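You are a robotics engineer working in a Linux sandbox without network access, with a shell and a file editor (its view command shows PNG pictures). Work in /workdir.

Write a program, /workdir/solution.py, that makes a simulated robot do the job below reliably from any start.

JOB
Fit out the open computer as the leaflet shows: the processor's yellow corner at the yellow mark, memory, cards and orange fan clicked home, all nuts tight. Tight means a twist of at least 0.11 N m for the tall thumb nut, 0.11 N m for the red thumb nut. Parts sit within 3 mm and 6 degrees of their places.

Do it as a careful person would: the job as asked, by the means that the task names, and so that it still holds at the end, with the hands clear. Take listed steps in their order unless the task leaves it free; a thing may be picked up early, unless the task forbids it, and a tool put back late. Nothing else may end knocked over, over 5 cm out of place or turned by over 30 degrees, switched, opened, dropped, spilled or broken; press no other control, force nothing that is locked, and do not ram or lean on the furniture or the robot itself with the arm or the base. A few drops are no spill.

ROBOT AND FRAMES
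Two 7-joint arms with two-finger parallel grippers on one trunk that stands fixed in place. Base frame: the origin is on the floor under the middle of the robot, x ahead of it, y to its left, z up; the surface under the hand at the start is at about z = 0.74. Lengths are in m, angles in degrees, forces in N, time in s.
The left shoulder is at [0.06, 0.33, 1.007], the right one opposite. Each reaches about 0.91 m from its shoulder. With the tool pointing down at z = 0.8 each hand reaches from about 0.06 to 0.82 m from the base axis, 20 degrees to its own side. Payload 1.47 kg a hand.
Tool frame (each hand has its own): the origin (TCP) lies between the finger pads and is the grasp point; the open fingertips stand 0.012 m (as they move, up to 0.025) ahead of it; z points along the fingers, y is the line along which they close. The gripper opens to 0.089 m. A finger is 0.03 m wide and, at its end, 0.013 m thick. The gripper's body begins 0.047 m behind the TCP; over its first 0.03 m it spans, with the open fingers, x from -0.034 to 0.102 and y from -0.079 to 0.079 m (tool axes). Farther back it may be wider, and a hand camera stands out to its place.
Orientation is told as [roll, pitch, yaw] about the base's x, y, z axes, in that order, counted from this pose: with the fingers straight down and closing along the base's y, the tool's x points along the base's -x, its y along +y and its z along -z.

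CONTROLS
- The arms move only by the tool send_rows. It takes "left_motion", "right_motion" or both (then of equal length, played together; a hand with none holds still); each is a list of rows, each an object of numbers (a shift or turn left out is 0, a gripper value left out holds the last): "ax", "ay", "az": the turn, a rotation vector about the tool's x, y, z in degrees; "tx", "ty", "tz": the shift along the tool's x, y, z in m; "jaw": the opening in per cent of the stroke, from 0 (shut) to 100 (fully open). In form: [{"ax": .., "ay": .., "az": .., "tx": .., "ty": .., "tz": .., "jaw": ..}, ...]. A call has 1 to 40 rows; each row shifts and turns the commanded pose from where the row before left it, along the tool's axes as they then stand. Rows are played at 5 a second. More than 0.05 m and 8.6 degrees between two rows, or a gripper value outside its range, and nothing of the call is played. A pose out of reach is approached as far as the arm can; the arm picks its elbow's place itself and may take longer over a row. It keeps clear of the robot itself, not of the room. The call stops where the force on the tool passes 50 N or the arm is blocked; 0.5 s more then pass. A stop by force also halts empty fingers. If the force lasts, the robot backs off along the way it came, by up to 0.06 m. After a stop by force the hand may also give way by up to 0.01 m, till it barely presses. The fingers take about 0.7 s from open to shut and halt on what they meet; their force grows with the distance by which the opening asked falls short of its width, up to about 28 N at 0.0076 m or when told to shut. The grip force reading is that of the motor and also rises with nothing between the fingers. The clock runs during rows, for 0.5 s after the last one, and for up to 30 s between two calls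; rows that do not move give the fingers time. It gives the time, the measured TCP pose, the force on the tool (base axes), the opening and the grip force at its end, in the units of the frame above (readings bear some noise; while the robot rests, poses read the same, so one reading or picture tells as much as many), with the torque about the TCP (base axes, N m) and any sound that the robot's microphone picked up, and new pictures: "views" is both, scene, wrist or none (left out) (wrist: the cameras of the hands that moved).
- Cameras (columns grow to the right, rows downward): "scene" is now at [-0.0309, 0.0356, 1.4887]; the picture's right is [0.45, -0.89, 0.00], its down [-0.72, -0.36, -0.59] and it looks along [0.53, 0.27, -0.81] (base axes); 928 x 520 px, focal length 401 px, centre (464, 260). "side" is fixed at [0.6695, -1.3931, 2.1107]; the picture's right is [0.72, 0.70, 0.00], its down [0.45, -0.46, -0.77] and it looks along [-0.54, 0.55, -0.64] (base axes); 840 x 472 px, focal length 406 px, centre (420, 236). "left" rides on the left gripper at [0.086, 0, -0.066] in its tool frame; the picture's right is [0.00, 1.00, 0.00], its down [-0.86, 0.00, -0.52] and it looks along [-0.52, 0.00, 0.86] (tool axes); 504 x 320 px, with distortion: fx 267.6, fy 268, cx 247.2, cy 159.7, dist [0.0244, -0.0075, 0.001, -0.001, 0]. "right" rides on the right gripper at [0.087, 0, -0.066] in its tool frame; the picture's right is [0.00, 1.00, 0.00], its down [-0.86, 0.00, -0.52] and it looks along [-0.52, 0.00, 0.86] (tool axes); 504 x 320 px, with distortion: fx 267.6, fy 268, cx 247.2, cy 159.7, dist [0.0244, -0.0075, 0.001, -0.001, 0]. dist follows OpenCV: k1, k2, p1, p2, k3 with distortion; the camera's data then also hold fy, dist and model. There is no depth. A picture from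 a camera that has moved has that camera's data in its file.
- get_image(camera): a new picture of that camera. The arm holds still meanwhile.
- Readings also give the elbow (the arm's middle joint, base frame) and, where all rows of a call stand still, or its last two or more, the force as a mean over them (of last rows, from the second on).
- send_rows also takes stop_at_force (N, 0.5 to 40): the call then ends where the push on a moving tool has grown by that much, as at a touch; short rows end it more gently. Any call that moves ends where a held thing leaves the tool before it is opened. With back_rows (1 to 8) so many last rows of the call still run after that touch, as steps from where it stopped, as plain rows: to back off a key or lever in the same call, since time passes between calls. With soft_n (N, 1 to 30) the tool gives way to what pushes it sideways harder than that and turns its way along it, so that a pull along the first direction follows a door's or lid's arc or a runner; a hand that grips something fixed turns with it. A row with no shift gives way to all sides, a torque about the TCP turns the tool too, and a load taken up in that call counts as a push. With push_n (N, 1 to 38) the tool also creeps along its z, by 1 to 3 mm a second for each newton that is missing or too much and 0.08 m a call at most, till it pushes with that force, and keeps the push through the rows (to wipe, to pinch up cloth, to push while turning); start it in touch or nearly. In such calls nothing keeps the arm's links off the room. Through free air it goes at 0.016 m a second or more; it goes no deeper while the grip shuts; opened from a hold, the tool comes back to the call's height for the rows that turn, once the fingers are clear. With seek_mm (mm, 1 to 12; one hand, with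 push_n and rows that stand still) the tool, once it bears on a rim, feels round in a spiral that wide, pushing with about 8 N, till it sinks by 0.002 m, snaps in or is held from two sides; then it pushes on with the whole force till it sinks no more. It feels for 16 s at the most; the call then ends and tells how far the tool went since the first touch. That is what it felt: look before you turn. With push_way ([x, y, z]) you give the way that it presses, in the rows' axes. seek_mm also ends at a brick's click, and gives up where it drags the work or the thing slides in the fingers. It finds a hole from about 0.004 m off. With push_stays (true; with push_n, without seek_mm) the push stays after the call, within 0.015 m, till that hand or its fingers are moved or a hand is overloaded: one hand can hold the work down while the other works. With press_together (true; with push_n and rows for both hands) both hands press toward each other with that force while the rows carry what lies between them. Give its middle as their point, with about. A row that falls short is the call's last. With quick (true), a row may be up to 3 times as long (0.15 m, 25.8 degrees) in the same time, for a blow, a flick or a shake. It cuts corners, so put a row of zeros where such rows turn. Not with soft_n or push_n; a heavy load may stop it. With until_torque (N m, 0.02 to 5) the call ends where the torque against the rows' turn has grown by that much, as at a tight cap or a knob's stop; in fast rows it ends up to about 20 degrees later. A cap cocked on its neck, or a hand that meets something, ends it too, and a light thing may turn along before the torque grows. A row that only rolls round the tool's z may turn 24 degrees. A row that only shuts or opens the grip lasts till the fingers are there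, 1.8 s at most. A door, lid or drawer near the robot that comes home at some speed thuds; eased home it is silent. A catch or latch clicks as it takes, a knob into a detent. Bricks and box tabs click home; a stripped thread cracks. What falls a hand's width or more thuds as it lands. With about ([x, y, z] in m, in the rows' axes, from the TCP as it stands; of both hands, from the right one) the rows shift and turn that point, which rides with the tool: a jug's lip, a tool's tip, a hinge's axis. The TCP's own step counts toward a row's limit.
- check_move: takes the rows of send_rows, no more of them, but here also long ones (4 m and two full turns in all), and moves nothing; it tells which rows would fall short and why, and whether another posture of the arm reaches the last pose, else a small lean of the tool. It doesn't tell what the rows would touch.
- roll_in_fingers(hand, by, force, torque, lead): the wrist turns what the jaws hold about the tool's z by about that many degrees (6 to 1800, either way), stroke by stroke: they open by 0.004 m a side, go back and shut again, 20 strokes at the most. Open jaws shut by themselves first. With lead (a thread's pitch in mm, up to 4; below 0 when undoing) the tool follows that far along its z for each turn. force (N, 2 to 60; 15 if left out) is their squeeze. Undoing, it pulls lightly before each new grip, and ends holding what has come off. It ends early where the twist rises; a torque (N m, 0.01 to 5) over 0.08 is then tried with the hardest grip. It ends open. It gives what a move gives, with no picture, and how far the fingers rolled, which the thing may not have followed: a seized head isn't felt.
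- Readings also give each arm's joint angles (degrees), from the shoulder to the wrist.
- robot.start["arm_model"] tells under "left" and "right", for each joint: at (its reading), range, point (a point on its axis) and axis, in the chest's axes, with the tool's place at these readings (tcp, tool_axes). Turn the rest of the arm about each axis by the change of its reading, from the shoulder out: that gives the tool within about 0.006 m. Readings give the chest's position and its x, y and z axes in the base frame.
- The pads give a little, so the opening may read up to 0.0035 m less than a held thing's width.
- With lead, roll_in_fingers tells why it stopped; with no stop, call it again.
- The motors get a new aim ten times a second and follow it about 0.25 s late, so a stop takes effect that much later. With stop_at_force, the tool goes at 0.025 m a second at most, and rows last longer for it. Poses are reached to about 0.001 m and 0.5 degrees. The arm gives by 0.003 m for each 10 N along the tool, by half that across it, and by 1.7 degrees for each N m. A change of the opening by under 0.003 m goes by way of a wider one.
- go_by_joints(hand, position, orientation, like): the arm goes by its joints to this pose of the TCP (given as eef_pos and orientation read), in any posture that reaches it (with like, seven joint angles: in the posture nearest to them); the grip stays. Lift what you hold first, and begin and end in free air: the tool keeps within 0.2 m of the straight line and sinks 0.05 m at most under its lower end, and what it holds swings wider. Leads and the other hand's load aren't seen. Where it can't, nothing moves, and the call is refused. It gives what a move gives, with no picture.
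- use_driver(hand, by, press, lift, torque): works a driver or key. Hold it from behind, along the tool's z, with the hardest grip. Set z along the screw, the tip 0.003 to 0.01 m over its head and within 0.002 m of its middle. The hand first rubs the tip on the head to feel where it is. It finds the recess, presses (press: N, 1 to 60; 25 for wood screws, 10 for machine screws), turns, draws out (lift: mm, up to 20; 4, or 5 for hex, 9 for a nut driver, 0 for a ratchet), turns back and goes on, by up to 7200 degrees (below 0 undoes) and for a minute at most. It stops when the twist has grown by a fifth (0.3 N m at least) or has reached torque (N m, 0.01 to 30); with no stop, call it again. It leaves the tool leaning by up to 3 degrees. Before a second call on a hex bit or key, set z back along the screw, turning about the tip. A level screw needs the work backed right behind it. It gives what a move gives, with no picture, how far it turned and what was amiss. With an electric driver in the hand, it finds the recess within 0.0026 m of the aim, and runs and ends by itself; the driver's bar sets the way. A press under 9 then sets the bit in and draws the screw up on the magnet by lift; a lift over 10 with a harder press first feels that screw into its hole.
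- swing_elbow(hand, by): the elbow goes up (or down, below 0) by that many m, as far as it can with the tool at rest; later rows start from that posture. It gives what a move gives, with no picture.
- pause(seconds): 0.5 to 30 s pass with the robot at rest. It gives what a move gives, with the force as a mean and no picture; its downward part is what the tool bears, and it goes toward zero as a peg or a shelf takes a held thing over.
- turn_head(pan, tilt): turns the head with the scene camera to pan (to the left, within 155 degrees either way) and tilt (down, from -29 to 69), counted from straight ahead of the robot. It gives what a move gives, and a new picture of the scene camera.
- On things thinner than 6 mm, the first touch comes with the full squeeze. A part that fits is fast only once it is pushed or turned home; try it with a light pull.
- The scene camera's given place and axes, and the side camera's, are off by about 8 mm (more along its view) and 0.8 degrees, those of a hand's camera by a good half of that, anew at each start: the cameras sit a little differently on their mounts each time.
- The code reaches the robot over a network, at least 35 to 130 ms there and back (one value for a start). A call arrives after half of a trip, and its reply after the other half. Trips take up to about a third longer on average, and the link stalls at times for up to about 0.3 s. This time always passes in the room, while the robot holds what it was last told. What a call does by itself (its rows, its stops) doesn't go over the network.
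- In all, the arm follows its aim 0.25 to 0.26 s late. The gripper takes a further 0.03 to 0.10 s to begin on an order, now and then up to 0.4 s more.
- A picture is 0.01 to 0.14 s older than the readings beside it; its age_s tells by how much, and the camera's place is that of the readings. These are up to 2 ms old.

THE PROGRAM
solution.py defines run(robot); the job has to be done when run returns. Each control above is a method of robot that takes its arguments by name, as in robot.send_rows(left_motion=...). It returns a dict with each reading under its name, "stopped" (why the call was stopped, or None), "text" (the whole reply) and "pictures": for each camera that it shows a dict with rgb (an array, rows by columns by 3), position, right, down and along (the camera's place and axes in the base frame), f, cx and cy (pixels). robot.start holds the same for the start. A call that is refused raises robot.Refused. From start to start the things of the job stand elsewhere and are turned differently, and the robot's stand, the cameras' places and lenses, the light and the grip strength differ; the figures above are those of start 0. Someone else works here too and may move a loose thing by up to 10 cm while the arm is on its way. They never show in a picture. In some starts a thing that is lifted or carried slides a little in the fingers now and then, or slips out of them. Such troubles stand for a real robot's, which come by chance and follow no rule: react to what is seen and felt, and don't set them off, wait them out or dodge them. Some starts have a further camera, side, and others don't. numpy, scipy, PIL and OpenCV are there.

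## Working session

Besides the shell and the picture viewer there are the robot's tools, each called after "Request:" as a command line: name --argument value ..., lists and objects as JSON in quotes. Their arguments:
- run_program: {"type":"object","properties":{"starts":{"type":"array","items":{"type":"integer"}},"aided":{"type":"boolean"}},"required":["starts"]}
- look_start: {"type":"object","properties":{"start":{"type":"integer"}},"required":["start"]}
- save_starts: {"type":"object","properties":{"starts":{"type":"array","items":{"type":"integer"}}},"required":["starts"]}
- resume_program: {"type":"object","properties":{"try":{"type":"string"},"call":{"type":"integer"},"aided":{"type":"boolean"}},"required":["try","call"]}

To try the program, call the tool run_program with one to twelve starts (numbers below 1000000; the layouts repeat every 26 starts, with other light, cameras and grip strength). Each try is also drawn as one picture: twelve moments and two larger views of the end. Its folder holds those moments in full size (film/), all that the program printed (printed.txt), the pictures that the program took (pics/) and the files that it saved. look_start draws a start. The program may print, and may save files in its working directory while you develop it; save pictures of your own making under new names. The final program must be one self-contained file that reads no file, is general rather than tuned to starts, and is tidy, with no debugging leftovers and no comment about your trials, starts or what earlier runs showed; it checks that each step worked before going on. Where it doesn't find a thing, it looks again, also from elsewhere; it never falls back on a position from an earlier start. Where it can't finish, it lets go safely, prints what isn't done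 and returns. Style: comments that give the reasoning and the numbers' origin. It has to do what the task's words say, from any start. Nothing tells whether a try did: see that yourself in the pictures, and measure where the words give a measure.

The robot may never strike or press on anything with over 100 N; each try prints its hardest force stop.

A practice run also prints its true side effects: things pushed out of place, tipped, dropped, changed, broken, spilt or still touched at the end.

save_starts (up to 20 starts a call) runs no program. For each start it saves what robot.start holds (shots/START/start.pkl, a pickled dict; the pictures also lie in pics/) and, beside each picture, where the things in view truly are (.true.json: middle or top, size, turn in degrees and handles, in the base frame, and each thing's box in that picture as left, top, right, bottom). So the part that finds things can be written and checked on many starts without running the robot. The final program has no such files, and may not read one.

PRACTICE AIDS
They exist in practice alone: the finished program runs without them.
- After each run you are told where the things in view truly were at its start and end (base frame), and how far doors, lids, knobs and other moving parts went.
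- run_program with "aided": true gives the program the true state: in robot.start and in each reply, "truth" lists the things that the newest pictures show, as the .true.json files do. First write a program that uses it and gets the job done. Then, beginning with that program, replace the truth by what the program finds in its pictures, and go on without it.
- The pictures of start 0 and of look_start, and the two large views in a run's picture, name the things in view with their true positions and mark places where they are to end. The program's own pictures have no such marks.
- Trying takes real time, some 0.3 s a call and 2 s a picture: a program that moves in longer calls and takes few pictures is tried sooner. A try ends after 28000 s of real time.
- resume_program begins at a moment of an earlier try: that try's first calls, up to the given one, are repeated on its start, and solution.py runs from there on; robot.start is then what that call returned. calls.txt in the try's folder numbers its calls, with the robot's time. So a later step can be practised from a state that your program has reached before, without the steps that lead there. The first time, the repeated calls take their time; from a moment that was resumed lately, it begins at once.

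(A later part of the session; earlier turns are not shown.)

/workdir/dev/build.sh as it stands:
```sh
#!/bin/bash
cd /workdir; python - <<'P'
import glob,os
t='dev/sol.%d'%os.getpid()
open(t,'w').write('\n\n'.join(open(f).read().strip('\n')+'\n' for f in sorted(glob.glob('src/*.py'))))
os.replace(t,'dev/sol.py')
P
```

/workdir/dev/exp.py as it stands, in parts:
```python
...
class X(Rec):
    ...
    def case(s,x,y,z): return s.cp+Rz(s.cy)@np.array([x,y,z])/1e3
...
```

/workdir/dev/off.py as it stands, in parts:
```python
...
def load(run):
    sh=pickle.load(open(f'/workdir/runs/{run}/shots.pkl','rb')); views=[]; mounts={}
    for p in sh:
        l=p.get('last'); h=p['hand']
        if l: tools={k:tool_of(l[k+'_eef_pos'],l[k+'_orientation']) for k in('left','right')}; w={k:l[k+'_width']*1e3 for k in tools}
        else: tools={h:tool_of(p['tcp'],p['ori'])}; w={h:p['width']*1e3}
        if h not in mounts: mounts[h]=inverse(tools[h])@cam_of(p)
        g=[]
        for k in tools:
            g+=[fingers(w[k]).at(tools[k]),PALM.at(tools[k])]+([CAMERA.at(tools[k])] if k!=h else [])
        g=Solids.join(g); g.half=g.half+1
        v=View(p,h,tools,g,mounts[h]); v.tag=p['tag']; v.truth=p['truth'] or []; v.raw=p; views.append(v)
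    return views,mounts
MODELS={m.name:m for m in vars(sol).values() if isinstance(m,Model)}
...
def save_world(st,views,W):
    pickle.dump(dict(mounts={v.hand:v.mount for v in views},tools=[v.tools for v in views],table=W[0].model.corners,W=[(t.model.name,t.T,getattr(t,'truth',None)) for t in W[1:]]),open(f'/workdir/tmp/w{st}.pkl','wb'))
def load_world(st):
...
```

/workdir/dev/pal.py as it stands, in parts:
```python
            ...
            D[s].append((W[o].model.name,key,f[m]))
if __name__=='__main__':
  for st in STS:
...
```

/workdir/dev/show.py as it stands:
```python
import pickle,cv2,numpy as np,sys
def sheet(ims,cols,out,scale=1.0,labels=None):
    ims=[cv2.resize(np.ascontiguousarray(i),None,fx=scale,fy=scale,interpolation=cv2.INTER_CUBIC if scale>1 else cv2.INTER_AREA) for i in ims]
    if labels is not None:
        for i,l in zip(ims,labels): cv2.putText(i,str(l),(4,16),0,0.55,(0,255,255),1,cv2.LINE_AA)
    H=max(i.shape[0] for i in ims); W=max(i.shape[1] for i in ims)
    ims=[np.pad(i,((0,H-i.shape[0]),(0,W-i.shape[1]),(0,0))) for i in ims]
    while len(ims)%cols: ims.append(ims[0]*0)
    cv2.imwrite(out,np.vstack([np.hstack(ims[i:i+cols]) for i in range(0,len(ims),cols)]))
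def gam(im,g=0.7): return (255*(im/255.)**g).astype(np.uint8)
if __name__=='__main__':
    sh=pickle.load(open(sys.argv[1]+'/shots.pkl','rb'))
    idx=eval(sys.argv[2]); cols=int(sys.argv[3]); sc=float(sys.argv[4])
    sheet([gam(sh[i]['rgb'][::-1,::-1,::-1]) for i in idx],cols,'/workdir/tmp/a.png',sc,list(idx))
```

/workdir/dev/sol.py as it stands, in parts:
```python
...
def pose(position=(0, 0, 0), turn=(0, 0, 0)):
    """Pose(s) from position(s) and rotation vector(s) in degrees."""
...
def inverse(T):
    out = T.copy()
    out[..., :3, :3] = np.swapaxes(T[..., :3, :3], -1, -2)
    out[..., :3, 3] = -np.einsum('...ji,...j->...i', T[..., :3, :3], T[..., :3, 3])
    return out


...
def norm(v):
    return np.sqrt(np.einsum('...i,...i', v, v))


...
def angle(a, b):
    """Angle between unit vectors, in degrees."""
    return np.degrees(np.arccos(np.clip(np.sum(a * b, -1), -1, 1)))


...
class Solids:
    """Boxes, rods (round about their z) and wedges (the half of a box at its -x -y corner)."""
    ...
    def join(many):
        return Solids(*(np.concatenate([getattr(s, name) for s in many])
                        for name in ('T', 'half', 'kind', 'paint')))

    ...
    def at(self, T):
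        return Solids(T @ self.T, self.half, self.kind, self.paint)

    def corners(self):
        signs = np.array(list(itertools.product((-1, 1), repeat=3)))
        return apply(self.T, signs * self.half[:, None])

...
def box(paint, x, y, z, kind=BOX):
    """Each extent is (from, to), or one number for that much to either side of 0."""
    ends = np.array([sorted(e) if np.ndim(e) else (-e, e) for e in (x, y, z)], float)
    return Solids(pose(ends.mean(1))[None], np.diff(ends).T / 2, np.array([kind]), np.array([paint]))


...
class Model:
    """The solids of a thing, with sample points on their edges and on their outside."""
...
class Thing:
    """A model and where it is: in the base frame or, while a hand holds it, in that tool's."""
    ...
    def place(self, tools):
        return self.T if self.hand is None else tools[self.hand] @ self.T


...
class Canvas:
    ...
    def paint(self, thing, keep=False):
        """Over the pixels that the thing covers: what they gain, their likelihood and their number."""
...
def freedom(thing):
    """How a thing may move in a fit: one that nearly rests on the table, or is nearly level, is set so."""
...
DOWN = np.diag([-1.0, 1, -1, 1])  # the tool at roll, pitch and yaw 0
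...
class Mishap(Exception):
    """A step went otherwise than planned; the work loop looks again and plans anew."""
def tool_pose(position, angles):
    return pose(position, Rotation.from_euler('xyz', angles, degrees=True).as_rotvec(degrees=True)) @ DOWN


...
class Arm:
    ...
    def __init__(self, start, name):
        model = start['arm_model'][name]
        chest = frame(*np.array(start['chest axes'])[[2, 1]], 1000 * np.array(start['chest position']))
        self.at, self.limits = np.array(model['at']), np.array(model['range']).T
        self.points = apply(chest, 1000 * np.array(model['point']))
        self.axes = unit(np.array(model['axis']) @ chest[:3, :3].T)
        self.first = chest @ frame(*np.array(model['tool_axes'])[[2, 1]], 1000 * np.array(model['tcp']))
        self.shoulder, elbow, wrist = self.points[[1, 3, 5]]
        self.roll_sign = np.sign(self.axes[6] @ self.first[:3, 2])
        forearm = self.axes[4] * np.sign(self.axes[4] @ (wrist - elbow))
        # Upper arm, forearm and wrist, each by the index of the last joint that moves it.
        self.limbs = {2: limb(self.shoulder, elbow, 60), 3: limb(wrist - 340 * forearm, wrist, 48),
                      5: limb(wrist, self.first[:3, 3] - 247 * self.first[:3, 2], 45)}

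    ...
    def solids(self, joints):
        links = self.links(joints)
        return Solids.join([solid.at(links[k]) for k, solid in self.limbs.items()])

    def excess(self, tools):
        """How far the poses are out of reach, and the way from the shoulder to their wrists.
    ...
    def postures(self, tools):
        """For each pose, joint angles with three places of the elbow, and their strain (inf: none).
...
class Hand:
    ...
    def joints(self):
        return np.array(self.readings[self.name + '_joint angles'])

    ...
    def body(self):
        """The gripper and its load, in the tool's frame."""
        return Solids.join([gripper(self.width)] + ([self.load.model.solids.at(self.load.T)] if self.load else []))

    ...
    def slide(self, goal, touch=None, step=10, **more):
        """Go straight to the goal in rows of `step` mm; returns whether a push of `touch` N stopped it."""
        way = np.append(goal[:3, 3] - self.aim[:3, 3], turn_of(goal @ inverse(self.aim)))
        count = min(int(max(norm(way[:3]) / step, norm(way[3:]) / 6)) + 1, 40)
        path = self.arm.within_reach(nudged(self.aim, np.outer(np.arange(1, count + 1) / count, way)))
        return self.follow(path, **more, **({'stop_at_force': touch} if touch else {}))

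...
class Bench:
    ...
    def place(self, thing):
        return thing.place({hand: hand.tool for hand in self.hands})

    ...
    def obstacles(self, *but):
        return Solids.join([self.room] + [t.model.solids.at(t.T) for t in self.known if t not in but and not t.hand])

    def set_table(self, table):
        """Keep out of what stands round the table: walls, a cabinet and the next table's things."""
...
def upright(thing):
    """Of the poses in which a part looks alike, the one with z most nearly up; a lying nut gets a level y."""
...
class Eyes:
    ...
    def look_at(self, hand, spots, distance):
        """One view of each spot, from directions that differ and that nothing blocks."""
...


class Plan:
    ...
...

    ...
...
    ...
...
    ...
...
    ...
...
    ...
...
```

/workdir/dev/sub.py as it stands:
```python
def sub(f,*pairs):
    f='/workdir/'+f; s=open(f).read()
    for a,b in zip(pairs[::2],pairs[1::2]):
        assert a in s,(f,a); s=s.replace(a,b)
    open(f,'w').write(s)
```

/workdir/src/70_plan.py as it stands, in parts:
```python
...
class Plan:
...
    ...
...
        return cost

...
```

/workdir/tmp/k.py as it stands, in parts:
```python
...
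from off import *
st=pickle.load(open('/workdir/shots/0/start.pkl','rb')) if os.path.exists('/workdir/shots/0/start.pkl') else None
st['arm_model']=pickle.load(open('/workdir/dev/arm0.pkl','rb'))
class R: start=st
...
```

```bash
                norm((T @ RACK_SLOTS[t.model] - t.T)[:, :3, 3]).min() < 20 for t in bench.known if t.model in RACK_SLOTS))
            refit(rack, views, bench.known)

    def review(self, views):
        """Mark as lost the loose things whose colours are plainly missing where they should show."""
        bench = self.bench
        canvases = [Canvas(view, bench.known) for view in views]
        for thing in bench.known:
            if thing.model.loose and not thing.hand and thing.seat is None:
                _, like, pixels = np.sum([c.paint(thing) for c in canvases], 0)
                if like < -0.5 * pixels - 100:
                    thing.lose()

    def inspect(self, hand, thing):
        """Measure a thing closely from three sides; if it is not there, search round about, then everywhere."""
        bench = self.bench
        if thing.T is not None:
            views = self.look_at(hand, [thing.T[:3, 3]] * 3, 230)
            thing.lose()
            found, like, met = polish(thing.model, thing.last[None], [Canvas(v, bench.known) for v in views], bench.known)
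            if met > 0.45 and like > 0.3:
                thing.T = upright(found)
            else:
                self.identify(views, [thing], thing.last[:3, 3])
            thing.sure = thing.T is not None
        if thing.T is None and thing.last is not None:
            spot = np.append(thing.last[:2, 3], TABLE + 20)
            views = self.look_at(hand, spot + 40 * np.array([X, Y, -X, -Y]), 300)
            self.review(views)
            self.identify(views, bench.things, spot)
        if thing.T is None:
            views = self.cover(hand)
            self.review(views)
            self.identify(views, bench.things)
        if thing.T is None:
            raise Mishap(f'the {thing.model.name} is nowhere to be seen')

    def locate(self, thing, views, spread=STILL):
        """Measure anew a thing that should be where it was."""
        if thing.hand:
            return self.locate_held(thing, views)
        first = thing.T
        if fit([thing], views, self.bench.known, [spread], (8, 5, 3, 2), shaky=True)[0] < 0.3:
            thing.T, thing.sure = first, False
            raise Mishap(f'the {thing.model.name} is not where it was')
        if thing is self.bench.case:
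            self.bench.carry_seated()

    def locate_held(self, thing, views):
        """A held thing whose edges are not where they should be has slid: try it in other places."""
        first, found = thing.T, []
        for slide in np.vstack([0 * HELD, SLIDES]):
            thing.T = nudged(first, slide)
            met = fit([thing], views, self.bench.known, [HELD], (12, 8, 5, 3, 2), shaky=True)[0]
            found.append((met - 0.1 * slide.any(), thing.T))
            if found[0][0] > 0.55:
                break
        met, T = max(found, key=lambda pair: pair[0])
        thing.T = T if met > 0.2 else first
EOF
python - <<'EOF'
import sys; sys.path.insert(0,'/workdir/dev')
from sub import sub
sub('src/60_bench.py',"""        self.case = Thing(CASE)
        self.things = [self.case] + [Thing(model) for model in (
            RACK, PEG_BOARD, LEAFLET, *sorted((model for model, _ in STEPS), key=lambda m: -m.area * len(m.skin)))]
""","""        self.case, self.rack = Thing(CASE), Thing(RACK)
        self.things = [self.case, self.rack] + [Thing(model) for model in (  # the large ones are sought first
            PEG_BOARD, LEAFLET, *sorted((model for model, _ in STEPS), key=lambda m: -m.area * len(m.skin)))]
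""","""    def obstacles(self, *but):""","""    def carry_seated(self):
        for thing in self.things:
            if thing.seat is not None:
                thing.T = self.case.T @ thing.seat

    def obstacles(self, *but):""")
EOF
cat > src/70_plan.py <<'EOF'
# ------------------------------------------------------------------- planning
# Costs are in points; one point is about as bad as 30 degrees of lean or a gap of only 2 mm.
PUT_DOWN, HAND_OVER, OTHER_HAND, FAILED = 6, 12, 1, 3
FLOOR = box(ANY, FAR, FAR, (0, TABLE))


def gaps(tools, width, fixed):
    """The room for a gripper that comes and goes open along its axis, and shut straight up.

    Moves are guarded, so the last 3 mm along the fingers need not be free.
    """
    tools = tools @ pose(-3 * Z)
    return np.minimum(clearance(gripper(width + 6), tools, fixed, -150 * tools[:, :3, 2], 8),
                      clearance(gripper(width), tools, fixed, 150 * Z, 8))


def ease(parts, grips, fixed, hands=(), lean=58):
    """The cost of taking or leaving a part at these poses by these grips: for each hand, or for any."""
    tools = parts @ grips['T']
    shape, widths = tools.shape[:-2], np.broadcast_to(grips['width'], tools.shape[:-2]).ravel()
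    lever = norm((tools @ pose(15 * Z) - parts)[..., :2, 3]).ravel()
    tools = tools.reshape(-1, 4, 4)
    tilt = angle(tools[:, :3, 2], -Z)
    cost = np.where(tilt < lean + 7, (tilt / 30) ** 2 + lever / 25, np.inf)
    reach = [np.maximum(hand.arm.excess(tools)[0], hand.arm.excess(shifted(tools, 35 * Z))[0]) < 0 for hand in hands]
    for width in np.unique(widths):
        some = np.flatnonzero(np.isfinite(cost) & (widths == width) & (np.any(reach, 0) if hands else True))
        gap = gaps(tools[some], width, fixed)
        cost[some] += np.where(gap < -0.5, np.inf, np.interp(gap, (0, 2, 6), (4, 1, 0)))
    costs = np.where(reach, cost, np.inf) if hands else cost[None]
    for hand, cost in zip(hands, costs):
        some = np.flatnonzero(np.isfinite(cost))
        if len(some):
            T = tools[some]
            ends = [hand.arm.within_reach(end) for end in (shifted(T, 120 * Z), T @ pose(-150 * Z))]
            cost[some] += hand.arm.course(T, *ends)[1].min(1)
    return costs.reshape(-1, *shape)


def apart(grip, grips):
    """The cost of a second hand taking the part by each of the grips while the first has it by `grip`."""
    gap = np.full(len(grips), -1.0)
    for width in np.unique(grips['width']):
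        some = np.flatnonzero((grips['width'] == width) & (angle(grips['T'][:, :3, 2], grip['T'][:3, 2]) > 55))
        gap[some] = clearance(gripper(width + 9), grips['T'][some], gripper(grip['width'] + 7).at(grip['T']), enough=8)
    return np.where(gap < 1, np.inf, np.interp(gap, (1, 3, 8), (4, 1.5, 0)))


def grip_of(hand):
    """The grip by which the hand has its load now."""
    return np.array([(inverse(hand.load.T), hand.held, 0, False)], GRIP)


class Plan:
    """What it costs to get a part to its home from each grip of each hand, by value iteration.

    From a grip, the part can be put in, put down on the table to be gripped anew, or handed over.
    """

    def __init__(self, bench, model, home):
        self.bench, self.model, self.kind, self.home = bench, model, KINDS[model], home
        self.grips, self.pairs = self.kind.grips, None
        self.inserts, self.rests = self.insert_costs(self.grips).min(1), self.rest_costs(self.grips)
        self.iterate()

    def insert_costs(self, grips):
        """By hand, by the turn in which the part goes in, and by grip."""
        bench = self.bench
        fixed = bench.obstacles(*(t for t in bench.known if t.model.loose and t.seat is None and t.model is self.model))
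        homes = shifted(bench.case.T @ self.home @ self.kind.turns, self.kind.fall * Z)
        return ease(homes[:, None], grips, fixed, bench.hands, self.kind.lean)

    def rest_costs(self, grips):
        """By the side on which the part lies on a bare table, and by grip."""
        return ease(shifted(self.kind.rests, Z)[:, None], grips, FLOOR)[0]

    def iterate(self):
        fresh = self.grips['cost'] + np.array([[0], [OTHER_HAND]])
        self.onward = fresh + self.inserts  # for each hand that has just taken each grip
        for _ in range(3):
            self.regrip = PUT_DOWN + (self.rests + self.onward.min(0)).min(1, keepdims=True)
            value = np.minimum(self.inserts, (self.rests + self.regrip).min(0))
            if self.pairs is not None:
                value = np.minimum(value, HAND_OVER + (self.pairs + self.onward[::-1, None]).min(2))
            self.onward = fresh + value

    def allow_handover(self):
        """The table of all pairs of grips takes seconds, so it is only made when it is needed."""
        if self.pairs is None:
            self.pairs = np.array([apart(grip, self.grips) for grip in self.grips], np.float32)
            self.iterate()

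    def doubts(self, thing):
        """Extra cost for each hand's grips that are like ones which have failed on this thing."""
        cost = np.zeros(self.onward.shape)
        for hand, grip in thing.failed:
            unlike = norm((self.grips['T'] - grip['T'])[:, :3].reshape(-1, 12) * np.tile([1, 1, 1, 0.03], 3))
            cost[self.bench.hands.index(hand)] += FAILED * np.exp(-(unlike / 0.4) ** 2)
        return cost

    def pick(self, thing, *without, aside=False):
        """The cheapest cost, hand and grip to take the thing: to go home, or only to be put `aside`."""
        bench = self.bench
        onward = self.doubts(thing) + (self.grips['cost'] + self.rests.min(0) if aside else self.onward)
        some = np.flatnonzero(np.isfinite(onward.min(0)))
        cost = np.full(onward.shape, np.inf)
        cost[:, some] = onward[:, some] + ease(thing.T, self.grips[some], bench.obstacles(thing, *without), bench.hands)
        h, g = np.unravel_index(cost.argmin(), cost.shape)
        return cost[h, g], bench.hands[h], self.grips[g]

    def spot(self, hand, aside=False):
        """The cost and pose of the best place on the table to put the hand's load down."""
        bench, grip, thing = self.bench, grip_of(hand), hand.load
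        costs = self.rest_costs(grip)[:, 0] + (0 if aside else self.regrip[:, 0])
        best = np.inf, None
        fixed = bench.obstacles()
        grid = floor_grid(bench.x + (50, -50), bench.y + (50, -50), 25).reshape(-1, 3) * (1, 1, 0)
        for r in np.argsort(costs)[:3]:
            if costs[r] >= best[0] - 2:
                break
            parts = (pose(grid)[:, None] @ spin(Z, range(0, 360, 30)) @ self.kind.rests[r]).reshape(-1, 4, 4)
            parts = parts[hand.arm.excess(parts @ grip['T'])[0] < -5]
            parts = parts[RANDOM.permutation(len(parts))[:2500]]
            corners = apply(parts, self.model.corners)[..., :2]
            edge = np.minimum(corners - (bench.x[0], bench.y[0]), (bench.x[1], bench.y[1]) - corners).min((1, 2))
            room = clearance(self.model.solids, parts, fixed[fixed.corners()[..., 2].max(1) > TABLE + 1], 100 * Z, 60)
            cost = (np.interp(room, (10, 25, 60), (99, 1.5, 0)) + np.interp(edge, (15, 25, 80), (99, 1.5, 0))
                    + norm((parts - hand.tool)[:, :2, 3]) / 600)
            # The next grip must be within reach there too; this is judged roughly for all, exactly for a few.
            onward = self.doubts(thing) + self.rests[r] + self.onward
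            some = np.argsort(onward.min(0))[:40]
            tools = parts[:, None] @ self.grips['T'][some]
            rough = np.min([np.where(h.arm.excess(tools)[0] < -5, o[some], 50).min(1) for h, o in zip(bench.hands, onward)], 0)
            few = np.argsort(cost + rough)[:60]
            cost = cost[few] + ease(shifted(parts[few], Z), grip, fixed, [hand])[0]
            few, cost = (a[np.argsort(cost + rough[few])[:12]] for a in (few, cost))
            again = ease(parts[few, None], self.grips[some], fixed, bench.hands) + (onward - self.rests[r])[:, None, some]
            cost += np.minimum(again.min((0, 2)), 30 if aside else np.inf) + PUT_DOWN
            if len(few) and cost.min() < min(best[0], 90):
                best = cost.min(), parts[few[cost.argmin()]]
        return best

    def meeting(self, giver):
        """The cost of handing the load over, the pose of the part for it, and the taker's grip.

        The tools point at each other across the robot's y axis, over the table and not high above it.
        """
        bench, held, taker = self.bench, grip_of(giver)[0], self.bench.other(giver)
        costs = HAND_OVER + apart(held, self.grips) + (self.onward + self.doubts(giver.load))[bench.hands.index(taker)]
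        fixed = Solids.join([CLUTTER, bench.obstacles()])
        spots = pose([(max(bench.x[0] + 130, 440), y, HIGH + z) for y in (20, 120) for z in (70, 130)])
        turns = (spots[:, None, None] @ spin(Z, (0, 30, -30))[:, None] @ spin(Y, range(0, 360, 30))).reshape(-1, 4, 4)
        best = np.inf, None, None
        for g in np.argsort(costs)[:12]:
            if costs[g] >= best[0] - 1.5:
                break
            grip = self.grips[g]
            across = unit(grip['T'][:3, 2] - held['T'][:3, 2]) * (1 if giver is bench.left else -1)
            parts = turns @ inverse(frame(unit(np.cross(across, (0.36, 0.48, 0.8))), across))
            cost, arms = costs[g] + (parts[:, 2, 3] - HIGH) / 200, []
            for hand, G in ((giver, held), (taker, grip)):
                tools = parts @ G['T']
                joints, strain = hand.arm.course(tools, tools @ pose(-APART * Z))
                cost += strain.min(1) + (1 + tools[:, 2, 2]) + 99 * (hand.arm.excess(tools)[0] > 0)
                cost += 99 * (clearance(gripper(G['width']), tools, fixed, -APART * tools[:, :3, 2]) < 12)
                arms.append([(hand.arm, q) for q in joints[range(len(parts)), strain.argmin(1)]])
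            for k in np.argsort(cost)[:10]:
                one, two = (arm.solids(q) for arm, q in (a[k] for a in arms))
                if cost[k] < min(best[0], 90) and clearance(one, np.eye(4), two)[0] > 20:
                    best = cost[k], parts[k], grip
        return best
EOF
cat > src/80_work.py <<'EOF'
# -------------------------------------------------------------------- working
NEAR = 45  # the last look at a part is taken this far back from the grip
TOUCH = 4  # N; the least push that the noise of the force reading does not fake
TIGHT = 0.16  # N m; the task asks for 0.11
PITCH = 0.8  # mm a turn, for both kinds of nut


class Worker:
    """Takes the parts home, one step of the leaflet after the other."""

    def __init__(self, robot):
        self.bench = Bench(robot)
        self.eyes = Eyes(self.bench)

    def opening(self, tool, width, thing):
        """As wide as the things round about allow, for the gripper at this pose."""
        fixed = self.bench.obstacles(thing)
        room = {spare: gaps(tool[None], width + 2 * spare - 6, fixed)[0] for spare in (8, 6, 4.5, 3)}
        return width + 2 * max(room, key=lambda spare: min(room[spare], 3, room[3] - 0.2))

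    def close_in(self, hand, thing, grip):
        """Bring the open fingers round the thing, with two looks on the way; returns whether they touched."""
        bench, views = self.bench, []
        goal = planned = bench.place(thing) @ grip['T']
        hand.jaw(grip['width'] + 9 if thing.hand else self.opening(goal, grip['width'], thing))
        gate = goal @ pose(-APART * Z) if thing.hand else bench.gate(hand, goal @ pose(-(NEAR + 20) * Z), -goal[:3, 2])
        bench.travel(hand, gate, goal, alone=not thing.hand)
        for _ in range(2):
            views.append(self.eyes.look(hand))
            self.eyes.locate(thing, views)
            goal = bench.place(thing) @ grip['T']
            if norm((goal - planned)[:3, 3]) > 8 or norm(turn_of(inverse(goal) @ planned)) > 8:
                thing.sure = False
                raise Mishap(f'the {thing.model.name} stands otherwise than it did')
            near = goal @ pose(-NEAR * Z)
            if norm((near - hand.aim)[:3, 3]) > 1.2 and hand.slide(near, TOUCH):
                thing.sure = False
                raise Mishap(f'the hand met something on its way to the {thing.model.name}')
        feel = grip['thin'] and not thing.hand
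        touched = hand.slide(goal @ pose(5 * feel * Z), TOUCH, step=2.5)
        if touched and (inverse(goal) @ hand.tool)[2, 3] < -4.5:
            thing.sure = False
            raise Mishap(f'the fingers met something before they were round the {thing.model.name}')
        return touched

    def take(self, hand, thing, grip):
        """Grip a thing that lies somewhere or that the other hand holds, and see how it sits in the fingers."""
        bench, giver = self.bench, thing.hand
        thing.failed.append((hand, grip))
        touched = self.close_in(hand, thing, grip)
        opening = hand.width
        if touched and grip['thin']:  # the tips stay down on what bears the part while they shut
            hand.send([{}, {}, {'jaw': 0}, {}, {}, {}, {}], **hand.pushing(3, hand.aim[:3, 2]))
        else:
            hand.jaw(0)
        # The pads give by up to 3.5 mm, and on the processor they end on its lid, which is 5 mm narrower.
        if not -3.5 - 3.5 * (thing.model is PROCESSOR) < hand.width - grip['width'] < 3:
            thing.sure = False
            hand.jaw(opening)
            raise Mishap(f'the fingers did not shut on the {thing.model.name} as they should')
        T = inverse(grip['T'])
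        T = shifted(T, (inverse(hand.tool) @ bench.place(thing) - T)[:3, 3] * (1, 0, 1))
        if giver:
            giver.load = None
        hand.hold(thing, T)
        if giver:
            giver.jaw(giver.width + 7)
        bench.rise(giver or hand)
        self.eyes.locate(thing, [self.eyes.look(hand)])
        thing.failed.pop()

    def release(self, hand):
        """Let go and back off; returns the thing and a view of it."""
        thing = hand.let_go()
        hand.jaw(self.opening(hand.tool, hand.width, thing))
        thing.sure = False
        if hand.slide(hand.aim @ pose(-NEAR * Z), 8, step=5):
            raise Mishap(f'the fingers caught on something as they left the {thing.model.name}')
        return thing, self.eyes.look(hand)

    def put_down(self, hand, part):
        bench, thing = self.bench, hand.load
        goal = part @ inverse(thing.T)
        bench.travel(hand, bench.gate(hand, goal, Z), goal)
        self.eyes.locate(thing, [self.eyes.look(hand)])
        goal = part @ inverse(thing.T)
        if hand.slide(shifted(goal, 14 * Z), TOUCH) or hand.slide(shifted(goal, -4 * Z), TOUCH, 1.5) and hand.tool[2, 3] > goal[2, 3] + 7:
            raise Mishap(f'the {thing.model.name} met something on its way down')
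        thing, view = self.release(hand)
        thing.T = at_rest(thing)
        bench.rise(hand)
        self.eyes.locate(thing, [view, self.eyes.look(hand)])
        thing.sure = True

    def insert(self, hand, home):
        """Put the load into its place, given in the case's frame."""
        bench, thing = self.bench, hand.load
        kind, views = KINDS[thing.model], []
        if kind.round:  # a nut is turned back first, so that the wrist has room to start it
            joints, strain = hand.arm.postures((bench.case.T @ home @ inverse(thing.T))[None])
            home = home @ spin(Z, hand.arm.roll_sign * joints[0, strain.argmin(), 6] + 120)

        def goal(height):
            return shifted(bench.case.T @ home @ inverse(thing.T), height * Z)

        def seated():
            height = (hand.tool - goal(0))[2, 3]
            return hand.heard('snap') if kind.clicks else height < (kind.depth + 2.5 if kind.round else kind.fall + 4)

        bench.travel(hand, bench.gate(hand, goal(kind.depth + 25), Z), goal(0))
        for height in (12, 6):
            views.append(self.eyes.look(hand))
            self.eyes.locate(thing, views[-1:])
            self.eyes.locate(bench.case, views, DRIFT)
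            if hand.slide(goal(kind.depth + height), TOUCH):
                raise Mishap(f'the {thing.model.name} met something above its place')
        hand.slide(goal(-1.5), TOUCH, step=1 + kind.depth / 25)
        if not (kind.clicks and seated()):
            hand.send([{}] * 8, soft_n=2, **hand.pushing(kind.push))
        if not seated():
            hand.send([{}] * 3, seek_mm=4, **hand.pushing(kind.push))
        if not seated():
            raise Mishap(f'the {thing.model.name} did not go in')
        if kind.round:
            self.start_nut(hand)
        thing, view = self.release(hand)
        bench.rise(hand)
        views = [view, self.eyes.look(hand)]
        self.eyes.locate(bench.case, views, DRIFT)
        thing.T = bench.case.T @ home @ pose((kind.depth - 1) * kind.round * Z)
        self.eyes.locate(thing, views, SEATED)
        thing.sure = self.is_home(thing, home)

    def start_nut(self, hand):
        """Give the nut its first turns without letting go; a light pull then shows whether it has caught."""
        nut = hand.load
        path = hand.aim @ nut.T @ spin(Z, np.linspace(0, -240, 31)[1:]) @ inverse(nut.T)
        hand.follow(path, **hand.pushing(3))
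        height = hand.tool[2, 3]
        hand.send([{}] * 6, **hand.pushing(3, Z))
        if hand.tool[2, 3] > height + 3.5:
            raise Mishap(f'the {nut.model.name} did not catch its thread')

    def screw(self, nut, turns=12):
        """Run a started nut down by so many turns, or until it is tight; returns whether it is."""
        bench, hand = self.bench, self.bench.left
        grips = KINDS[nut.model].grips
        grips = grips[grips['T'][:, 2, 2] < -0.999]
        nut.T = levelled(nut)
        grip = grips[np.abs(hand.arm.postures(nut.T @ grips['T'])[0][:, 0, 6]).argmin()]
        self.close_in(hand, nut, grip)
        for _ in range(int(turns / 2.5)):
            hand.call('roll_in_fingers', hand=hand.name, by=900, force=20, torque=TIGHT, lead=PITCH)
            if hand.heard('hold nothing'):
                raise Mishap(f'the {nut.model.name} is not between the fingers')
            if tight := hand.heard('rose to the torque'):
                break
            # The tool drifts by a mm or two in each call: back onto the nut's axis, as it is now rolled.
            nut.T = shifted(nut.T, -2.5 * PITCH * Z)
            goal = frame(-Z, unit(hand.tool[:3, 1] * (1, 1, 0)), (nut.T @ grip['T'])[:3, 3])
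            hand.go(goal, hand.joints)
        bench.rise(hand)
        self.eyes.locate(nut, [self.eyes.look(hand)], np.array([0.3, 0.3, 2, 0.1, 0.1, 0.1]))
        nut.seat = inverse(bench.case.T) @ nut.T
        return tight

    def miss(self, thing, home):
        """How far a part is from its place, in mm (case axes) and in degrees."""
        kind = KINDS[thing.model]
        errors = inverse(self.bench.case.T @ home @ kind.turns) @ thing.T
        turn = angle(errors[0, :3, 2], Z) if kind.round else norm(turn_of(errors)).min()
        return (inverse(self.bench.case.T) @ thing.T - home)[:3, 3], turn

    def is_home(self, thing, home):
        """The task allows 3 mm and 6 degrees; the processor must lie flat, or the heat sink will not."""
        shift, turn = self.miss(thing, home)
        if KINDS[thing.model].round:
            return norm(shift[:2]) < 2.5 and -3 < shift[2] < 8 and turn < 8
        return norm(shift) < 2.5 and turn < 5 and (thing.model is not PROCESSOR or turn < 3 and shift[2] < 1.3)

    def press(self, hand, thing, home):
        """With shut fingertips, press a part that is nearly home down and toward its place."""
        bench, kind = self.bench, KINDS[thing.model]
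        top = thing.T @ pose(apply(inverse(np.eye(4)), thing.model.skin)[thing.model.normal[:, 2] > 0.9].mean(0))
        tools = shifted(spin(Z, range(0, 360, 30)) @ DOWN, top[:3, 3] + fingertip(0) * Z)
        grips = np.array([(T, 0, 0, False) for T in inverse(thing.T) @ tools], GRIP)
        goal = tools[ease(thing.T, grips, bench.obstacles(thing), [hand])[0].argmin()]
        hand.jaw(0)
        bench.travel(hand, bench.gate(hand, goal, Z), goal)
        thing.sure = False
        hand.slide(shifted(goal, 12 * Z), TOUCH)
        hand.slide(shifted(goal, -3 * Z), TOUCH, 1.5)
        toward = -bench.case.T[:3, :2] @ self.miss(thing, home)[0][:2]
        hand.follow(shifted(np.tile(hand.aim, (8, 1, 1)), np.outer(np.linspace(0, 1, 8), toward + unit(toward))), **hand.pushing(kind.push))
        bench.rise(hand)

    def carry_on(self, hand, plan):
        """Do the cheapest thing with the part in the hand."""
        bench, thing = self.bench, hand.load
        if thing.model is not plan.model or thing is self.in_the_way:
            cost, part = Plan(bench, thing.model, dict(STEPS)[thing.model]).spot(hand, aside=True)
            self.in_the_way = None
        else:
            inserts = plan.insert_costs(grip_of(hand))[bench.hands.index(hand), :, 0]
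            cost, part = plan.spot(hand) if inserts.min() > plan.regrip.min() else (np.inf, None)
            if min(inserts.min(), cost) > HAND_OVER + 4:
                plan.allow_handover()
                price, meeting, grip = plan.meeting(hand)
                if price < min(inserts.min(), cost):
                    goal = meeting @ inverse(thing.T)
                    bench.travel(hand, goal, goal @ pose(-APART * Z))
                    return self.take(bench.other(hand), thing, grip)
                cost, part = plan.spot(hand)
            if inserts.min() < cost:
                return self.insert(hand, plan.home @ plan.kind.turns[inserts.argmin()])
        if part is None:
            cost, part = plan.spot(hand, aside=True)
        if part is None:
            raise Mishap(f'there is no place to put the {thing.model.name}')
        self.put_down(hand, part)

    def fetch(self, plan):
        """Take the part of the planned kind that is easiest to get, or else what lies in its way."""
        bench = self.bench
        things = [t for t in bench.things if t.model is plan.model and t.seat is None]
        found = [t for t in things if t.T is not None]
        if not found:
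            return self.eyes.inspect(bench.left, things[0])
        picks = [(*plan.pick(t), t) for t in found]
        if min(pick[0] for pick in picks) > HAND_OVER + 6:
            plan.allow_handover()
            picks = [(*plan.pick(t), t) for t in found]
        cost, hand, grip, thing = min(picks, key=lambda pick: pick[0] + 20 * len(self.lying_on(pick[3])))
        if not thing.sure:
            return self.eyes.inspect(bench.left, thing)
        others = self.lying_on(thing)
        if not others and cost > 2 * HAND_OVER + 8:
            loose = [t for t in bench.known if t.model.loose and t.seat is None and t is not thing]
            others = [t for t in loose if norm((t.T - thing.T)[:3, 3]) < 220 and plan.pick(thing, t)[0] < cost - 12]
        for other in others:
            if not other.sure:
                return self.eyes.inspect(bench.left, other)
            price, helper, hold = Plan(bench, other.model, dict(STEPS)[other.model]).pick(other, aside=True)
            if np.isfinite(price):
                self.in_the_way = other
                return self.take(helper, other, hold)
        if not np.isfinite(cost):
            thing.sure = False
            raise Mishap(f'there is no way to grip the {thing.model.name}')
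        self.take(hand, thing, grip)

    def lying_on(self, thing):
        """The loose things that it would carry along if it were lifted."""
        return [t for t in self.bench.known if t.model.loose and t.seat is None and t is not thing and clearance(
            thing.model.solids, shifted(thing.T, 5 * Z), t.model.solids.at(t.T), 100 * Z)[0] < -2.5]

    def recover(self):
        """Get both hands up; a load that will not come along is left where it is."""
        for hand in sorted(self.bench.hands, key=lambda h: h.load is not None):
            try:
                self.bench.rise(hand)
            except Mishap:
                if hand.load:
                    hand.let_go().sure = False
                    hand.jaw(hand.width + 6)
                hand.slide(self.bench.gate(hand, hand.aim, Z), 25)

    def fit_part(self, model, home):
        """Look, plan, act and check until a part of this model is in that place; returns the part."""
        bench, pressed, self.in_the_way = self.bench, 0, None
        plan = Plan(bench, model, home)
        for _ in range(30):
            try:
                holder = next((hand for hand in bench.hands if hand.load), None)
                there = next((t for t in bench.known if t.model is model and t.seat is None and not t.hand
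                              and norm(self.miss(t, home)[0]) < 9 and self.miss(t, home)[1] < 15), None)
                if not bench.case.sure:
                    self.eyes.inspect(holder or bench.left, bench.case)
                    bench.carry_seated()
                elif holder:
                    self.carry_on(holder, plan)
                elif there and not there.sure:
                    self.eyes.inspect(bench.left, there)
                elif there and self.is_home(there, home):
                    there.seat = inverse(bench.case.T) @ there.T
                    return there
                elif there and pressed < 2 and not plan.kind.round:
                    pressed += 1
                    self.press(bench.left, there, home)
                else:
                    pressed = 0
                    self.fetch(plan)
            except Mishap as mishap:
                print(f'{model.name}: {mishap}')
                self.recover()
        raise Mishap(f'the {model.name} could not be put in')

    def tighten(self, nut, turns=12):
        for _ in range(4):
            try:
                if self.screw(nut, turns) or turns < 12:
                    return
            except Mishap as mishap:
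                print(f'{nut.model.name}: {mishap}')
                self.recover()
        raise Mishap(f'a {nut.model.name} is not tight')

    def work(self):
        self.eyes.survey()
        nuts = []
        for model, home in STEPS:
            thing = self.fit_part(model, home)
            # One nut alone would tilt what it holds: the first of a pair stops short of tight,
            # and both are tried again once the second is down.
            if KINDS[model].round and not nuts:
                self.tighten(thing, 5)
                nuts = [thing]
            elif KINDS[model].round:
                for nut in (thing, nuts.pop(), thing):
                    self.tighten(nut)
            print(f'{model.name}: in place')


def run(robot):
    worker = Worker(robot)
    try:
        worker.work()
    except Mishap as mishap:
        print(f'Not finished: {mishap}.')
EOF
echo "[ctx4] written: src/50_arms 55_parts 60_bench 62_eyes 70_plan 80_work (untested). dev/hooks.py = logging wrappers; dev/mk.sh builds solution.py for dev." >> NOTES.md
./dev/build.sh && python -m pyflakes dev/sol.py 2>&1 | head; wc -l dev/sol.py
```

```text
python3.13: No module named pyflakes
1979 dev/sol.py
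```

```bash
cd /workdir && cat > dev/fake.py <<'EOF'
"""kinematic dry run of the worker on saved worlds (no vision)"""
import sys; sys.path.insert(0,'/workdir/dev')
from off import *
import traceback
START=pickle.load(open('/workdir/shots/0/start.pkl','rb')); START['arm_model']=pickle.load(open('/workdir/dev/arm0.pkl','rb'))
class Fake:
    class Refused(Exception): pass
    start=START
    def __init__(s): s.t=0; s.grip=0; s.cmd={}; s.q={}; s.w={}; s.gos=0
    def reply(s,h,text=''):
        T=s.cmd[h]
        return {h+'_eef_pos':T[:3,3]/1000,h+'_orientation':Rotation.from_matrix((T@DOWN)[:3,:3]).as_euler('xyz',degrees=True),h+'_width':s.w.get(h,89)/1000,h+'_joint angles':s.q[h],'stopped':None,'text':text}
    def go_by_joints(s,hand,position,orientation,like):
        s.t+=np.abs(np.array(like)-s.hands[hand].joints).max()/55+1; s.gos+=1
        s.cmd[hand]=tool_pose(np.array(position)*1e3,orientation); s.q[hand]=np.array(like); return s.reply(hand)
    def send_rows(s,left_motion=None,right_motion=None,**kw):
        h='left' if left_motion else 'right'; H=s.hands[h]; T=s.cmd.get(h,H.tool); s.q.setdefault(h,H.joints); rows=left_motion or right_motion
        assert len(rows)<=40
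        for r in rows:
            t=np.array([r.get(k,0) for k in('tx','ty','tz')])*1e3; a=np.array([r.get(k,0) for k in('ax','ay','az')])
            assert norm(t)<50 and norm(a)<8.6,(t,a)
            T=T@pose(t,a); s.t+=max(0.2,norm(t)/25*('stop_at_force' in kw))
            if 'jaw' in r: s.w[h]=r['jaw']*.89 or s.grip; s.t+=0.5
        s.t+=0.7; s.cmd[h]=T; q,st=H.arm.postures(T[None]); k=np.abs(q[0]-s.q[h])[:,:6].sum(1).argmin()
        if H.arm.excess(T)[0]>4 or (np.abs(q[0,k]-s.q[h]).max()>100 and 'push_n' not in kw): print('   !! rows',h,s.q[h].round(),q[0,k].round(),H.arm.excess(T)[0].round())
        s.q[h]=q[0,k]; return s.reply(h,'snap' if kw.get('push_n',0)>10 else '')
    def roll_in_fingers(s,hand,**kw): s.t+=56; return s.reply(hand,'rose to the torque')
def world(st):
    d=pickle.load(open(f'/workdir/tmp/w{st}.pkl','rb')); c=d['table']
    return Thing(Model('table',[box(CLOTH,*np.array([c.min(0),c.max(0)]).T)],1),np.eye(4)),[(MODELS[w[0]],w[1]) for w in d['W']]
def dry(st,only=None,verbose=False):
    r=Fake(); w=Worker(r); b=w.bench; r.hands={h.name:h for h in b.hands}; e=w.eyes; out=[]
    def survey():
        table,W=world(st); b.set_table(table)
        for m,T in W:
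            t=next((t for t in b.things if t.model is m and t.T is None),None)
            if t and T is not None: t.T=T; freedom(t); t.T=upright(t); t.sure=True
    def look(h): r.t+=1.5
    def inspect(h,t):
        if t.T is None: raise Mishap('missing')
        e.look_at(h,[t.T[:3,3]],230); t.sure=True
    e.survey=survey; e.look=look; e.locate=lambda *a:None; e.inspect=inspect
    def wrap(name,f):
        g=getattr(w,name)
        def h(*a):
            out.append(f(*a))
            if verbose: print(out[-1],round(time.process_time()-t0,1))
            return g(*a)
        setattr(w,name,h)
    tilt=lambda T:f'{angle(T[:3,2],-Z):.0f}'.replace('0','',1) if angle(T[:3,2],-Z)<0.5 else f'{angle(T[:3,2],-Z):.0f}'
    def tk(h,t,g): r.grip=g['width']; return ('>' if t.hand else ' '+t.model.name.split()[0][:4]+':')+h.name[0].upper()+tilt(b.place(t)@g['T'])
    wrap('take',tk); wrap('put_down',lambda h,p:'v'+tilt(p@inverse(h.load.T))); wrap('insert',lambda h,p:'i'+tilt(b.case.T@p@inverse(h.load.T)))
    sol.print=lambda s:out.append('['+s+']') if 'in place' not in s else None
    t0=time.process_time()
    steps=list(sol.STEPS)
    try: w.work()
    except Mishap as m: out.append(f'FAIL {m}')
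    except Exception: traceback.print_exc()
    print(st,f'cpu {time.process_time()-t0:.0f} t {r.t:.0f} go {r.gos}',''.join(out)[:700],flush=True)
    return w
if __name__=='__main__':
    for st in sys.argv[1:]: dry(int(st))
EOF
timeout 560 python dev/fake.py 7 2>&1 | tail -30
```

```text
/workdir/dev/sol.py:1614: RuntimeWarning: invalid value encountered in subtract
  again = ease(parts[few, None], self.grips[some], fixed, bench.hands) + (onward - self.rests[r])[:, None, some]
7 cpu 34 t 964 go 91  proc:R45>L70>R90>L90>R90>L90>R90>L90>R90>L90>R90>L90>R90>L90>R90>L90>R90>L90>R90>L90>R90>L90>R90>L90>R90>L90>R90>L90>R90>L90FAIL the processor could not be put in
```

```bash
cd /workdir && python - <<'EOF'
import sys; sys.path.insert(0,'/workdir/dev')
from sub import sub
sub('src/70_plan.py',"""            onward = self.doubts(thing) + self.rests[r] + self.onward
            some = np.argsort(onward.min(0))[:40]
            tools = parts[:, None] @ self.grips['T'][some]
            rough = np.min([np.where(h.arm.excess(tools)[0] < -5, o[some], 50).min(1) for h, o in zip(bench.hands, onward)], 0)
""","""            onward = self.doubts(thing) + self.onward
            some = np.argsort(self.rests[r] + onward.min(0))[:40]
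            tools = parts[:, None] @ self.grips['T'][some]
            rough = np.min([np.where(h.arm.excess(tools)[0] < -5, (self.rests[r] + o)[some], 50).min(1)
                            for h, o in zip(bench.hands, onward)], 0)
""","(onward - self.rests[r])[:, None, some]","onward[:, None, some]")
EOF
cat > tmp/d.py <<'EOF'
import sys; sys.path.insert(0,'/workdir/dev')
from fake import *
r=Fake(); w=Worker(r); b=w.bench
table,W=world(7); b.set_table(table)
for m,T in W:
    t=next((t for t in b.things if t.model is m and t.T is None),None)
    if t: t.T=T; freedom(t); t.T=upright(t); t.sure=True
p=Plan(b,*STEPS[0]); t=[t for t in b.things if t.model is PROCESSOR][0]; print(t.T,b.x,b.y)
g=p.grips
for i in range(0,len(g),1):
    if g['T'][i,2,2]<0 and abs(g['T'][i,0,1])>0.9: print(g['T'][i,:3,2],g['T'][i,:3,3],g['cost'][i].round(1),p.rests[:,i],p.inserts[:,i],p.onward[:,i],ease(t.T,g[i:i+1],b.obstacles(t),b.hands).ravel())
EOF
python tmp/d.py
```

```text
[[ -0.76  -0.65   0.   808.06]
 [  0.65  -0.76  -0.   -97.62]
 [  0.     0.     1.   742.25]
 [  0.     0.     0.     1.  ]] [346. 938.] [-162.  758.]
[ 0.    0.87 -0.5 ] [  0.   -11.91  23.4 ] 7.8 [4.98  inf] [inf inf] [19.32 20.32] [inf inf]
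[ 0.    0.87 -0.5 ] [  0.   -11.91  23.4 ] 7.8 [inf inf] [inf inf] [inf inf] [inf inf]
[ 0.    0.71 -0.71] [ 0.   -6.4  26.16] 10.0 [3.12  inf] [inf inf] [19.65 20.65] [inf inf]
[ 0.    0.71 -0.71] [ 0.   -6.4  26.16] 10.0 [5.8 inf] [inf inf] [22.33 23.33] [inf inf]
[ 0.    0.5  -0.87] [ 0.   -0.45 27.08] 7.5 [1.76  inf] [inf inf] [15.84 16.84] [inf inf]
[ 0.    0.5  -0.87] [ 0.   -0.45 27.08] 7.5 [1.76  inf] [inf inf] [15.84 16.84] [inf inf]
[ 0.    0.26 -0.97] [ 0.    5.34 26.1 ] 5.8 [0.9 inf] [inf inf] [13.26 14.26] [inf inf]
[ 0.    0.26 -0.97] [ 0.    5.34 26.1 ] 5.8 [0.9 inf] [inf inf] [13.26 14.26] [inf inf]
[ 0.  0. -1.] [ 0.   0.  23.3] 0.0 [0.12  inf] [inf inf] [6.69 7.69] [inf inf]
[ 0.  0. -1.] [ 0.   0.  23.3] 0.0 [0.12  inf] [inf inf] [6.69 7.69] [inf inf]
[ 0.   -0.26 -0.97] [ 0.   -5.34 26.1 ] 5.8 [0.9 inf] [inf inf] [13.26 14.26] [inf inf]
[ 0.   -0.26 -0.97] [ 0.   -5.34 26.1 ] 5.8 [0.9 inf] [inf inf] [13.26 14.26] [inf inf]
[ 0.   -0.5  -0.87] [ 0.    0.45 27.08] 7.5 [1.76  inf] [inf inf] [15.84 16.84] [inf inf]
[ 0.   -0.5  -0.87] [ 0.    0.45 27.08] 7.5 [1.76  inf] [inf inf] [15.84 16.84] [inf inf]
[ 0.   -0.71 -0.71] [ 0.    6.4  26.16] 10.0 [5.8 inf] [inf inf] [22.33 23.33] [inf inf]
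[ 0.   -0.71 -0.71] [ 0.    6.4  26.16] 10.0 [3.12  inf] [inf inf] [19.65 20.65] [inf inf]
[ 0.   -0.87 -0.5 ] [ 0.   11.91 23.4 ] 7.8 [inf inf] [inf inf] [inf inf] [inf inf]
[ 0.   -0.87 -0.5 ] [ 0.   11.91 23.4 ] 7.8 [4.98  inf] [inf inf] [19.32 20.32] [inf inf]
```

```bash
cd /workdir && cat >> tmp/d.py <<'EOF'
print('---')
c=ease(t.T,g,b.obstacles(t),b.hands); T=t.T@g['T']
for i in np.flatnonzero((g['T'][:,2,2]<0)&(b.right.arm.excess(T)[0]<10)): print(T[i,:3,2],T[i,:3,0],g['cost'][i].round(1),c[:,i],b.right.arm.excess(T[i])[0].round(),gaps(T[i:i+1],38,b.obstacles(t)),b.right.arm.postures(T[i:i+1])[1])
r.hands={h.name:h for h in b.hands}; w.eyes.look=lambda h:None; w.eyes.locate=lambda *a:None
cost,h,gr=p.pick(t); r.grip=38; w.take(h,t,gr); print(cost,p.rest_costs(grip_of(h)),p.regrip,p.spot(h))
EOF
python tmp/d.py | sed -n '/---/,$p'
```

```text
---
[ 0.32  0.38 -0.87] [-0.56 -0.66 -0.5 ] 7.5 [inf inf] -22.0 [-45.48] [[0.08 0.33 0.33]]
[ 0.32  0.38 -0.87] [0.56 0.66 0.5 ] 7.5 [inf inf] -22.0 [-18.66] [[0.08 0.33 0.33]]
[ 0.46  0.54 -0.71] [-0.46 -0.54 -0.71] 10.0 [inf inf] -54.0 [-75.48] [[0.31 1.45 0.8 ]]
[ 0.46  0.54 -0.71] [0.46 0.54 0.71] 10.0 [inf inf] -54.0 [-71.4] [[0.31 1.45 0.8 ]]
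[ 0.56  0.66 -0.5 ] [-0.32 -0.38 -0.87] 7.8 [inf inf] -71.0 [-92.91] [[0.92 1.5  1.58]]
[ 0.56  0.66 -0.5 ] [0.32 0.38 0.87] 7.8 [inf inf] -71.0 [-92.91] [[0.92 1.5  1.58]]
[ 0.66 -0.56 -0.5 ] [ 0.38 -0.32  0.87] 7.8 [8.67 6.37] -8.0 [1.27] [[0.54 1.45 0.74]]
[ 0.66 -0.56 -0.5 ] [-0.38  0.32 -0.87] 7.8 [inf inf] -8.0 [-45.18] [[0.54 1.45 0.74]]
[ 0.54 -0.46 -0.71] [ 0.54 -0.46  0.71] 10.0 [ inf 3.77] -2.0 [2.21] [[0.66 1.11 0.91]]
[ 0.54 -0.46 -0.71] [-0.54  0.46 -0.71] 10.0 [inf inf] -2.0 [-10.29] [[0.66 1.11 0.91]]
24.421110465261638 [[6.56]
 [ inf]] [[6.56]
 [ inf]] (np.float64(34.20564031882461), array([[  -1.  ,   -0.  ,    0.  ,  846.  ],
       [   0.  ,   -1.  ,    0.  , -112.  ],
       [   0.  ,    0.  ,    1.  ,  742.25],
       [   0.  ,    0.  ,    0.  ,    1.  ]]))
```

```bash
cd /workdir && cat >> dev/off.py <<'EOF'
def topmap(things,room=None,extra=(),s=0.55):
    """top view: up = +x, left = +y"""
    im=np.full((int(850*s),int(1250*s),3),255,np.uint8)
    px=lambda p:np.stack([(900-p[...,1])*s,(1050-p[...,0])*s],-1).astype(np.int32)
    col={CLOTH:(200,180,150),GREEN:(40,140,40),BLUE:(200,80,20),RED:(30,30,220),YELLOW:(0,220,240),ORANGE:(0,120,255),WOOD:(110,170,220),BLACK:(20,20,20),DARK:(80,80,80),METAL:(170,170,170),WHITE:(245,245,245),TEAL:(160,160,0),GOLD:(20,170,200),PRINT:(220,220,220),ANY:(255,0,255)}
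    S=Solids.join([t.model.solids.at(t.T) for t in things if t.T is not None and not t.hand]); C=S.corners()
    for k in np.argsort(C[...,2].max(1)): cv2.fillConvexPoly(im,cv2.convexHull(px(C[k])),col[S.paint[k]])
    for E in ([room] if room is not None else [])+list(extra):
        for c in E.corners(): cv2.polylines(im,[cv2.convexHull(px(np.clip(c,-1500,1500)))],True,(255,0,255))
    for y in(330,-330): cv2.circle(im,tuple(px(np.array([60.,y])).tolist()),int(711*s),(0,160,0))
    return im
EOF
cat >> tmp/d.py <<'EOF'
cv2.imwrite('/workdir/tmp/a.png',topmap(b.things,b.room,[h.body().at(t.last if t.T is None else h.tool)],0.8))
EOF
python tmp/d.py >/dev/null; ls shots/7/pics | head
```

```text
000_left.json
000_left.png
000_left.true.json
000_right.json
000_right.png
000_right.true.json
000_scene.json
000_scene.png
000_scene.true.json
000_side.json
```

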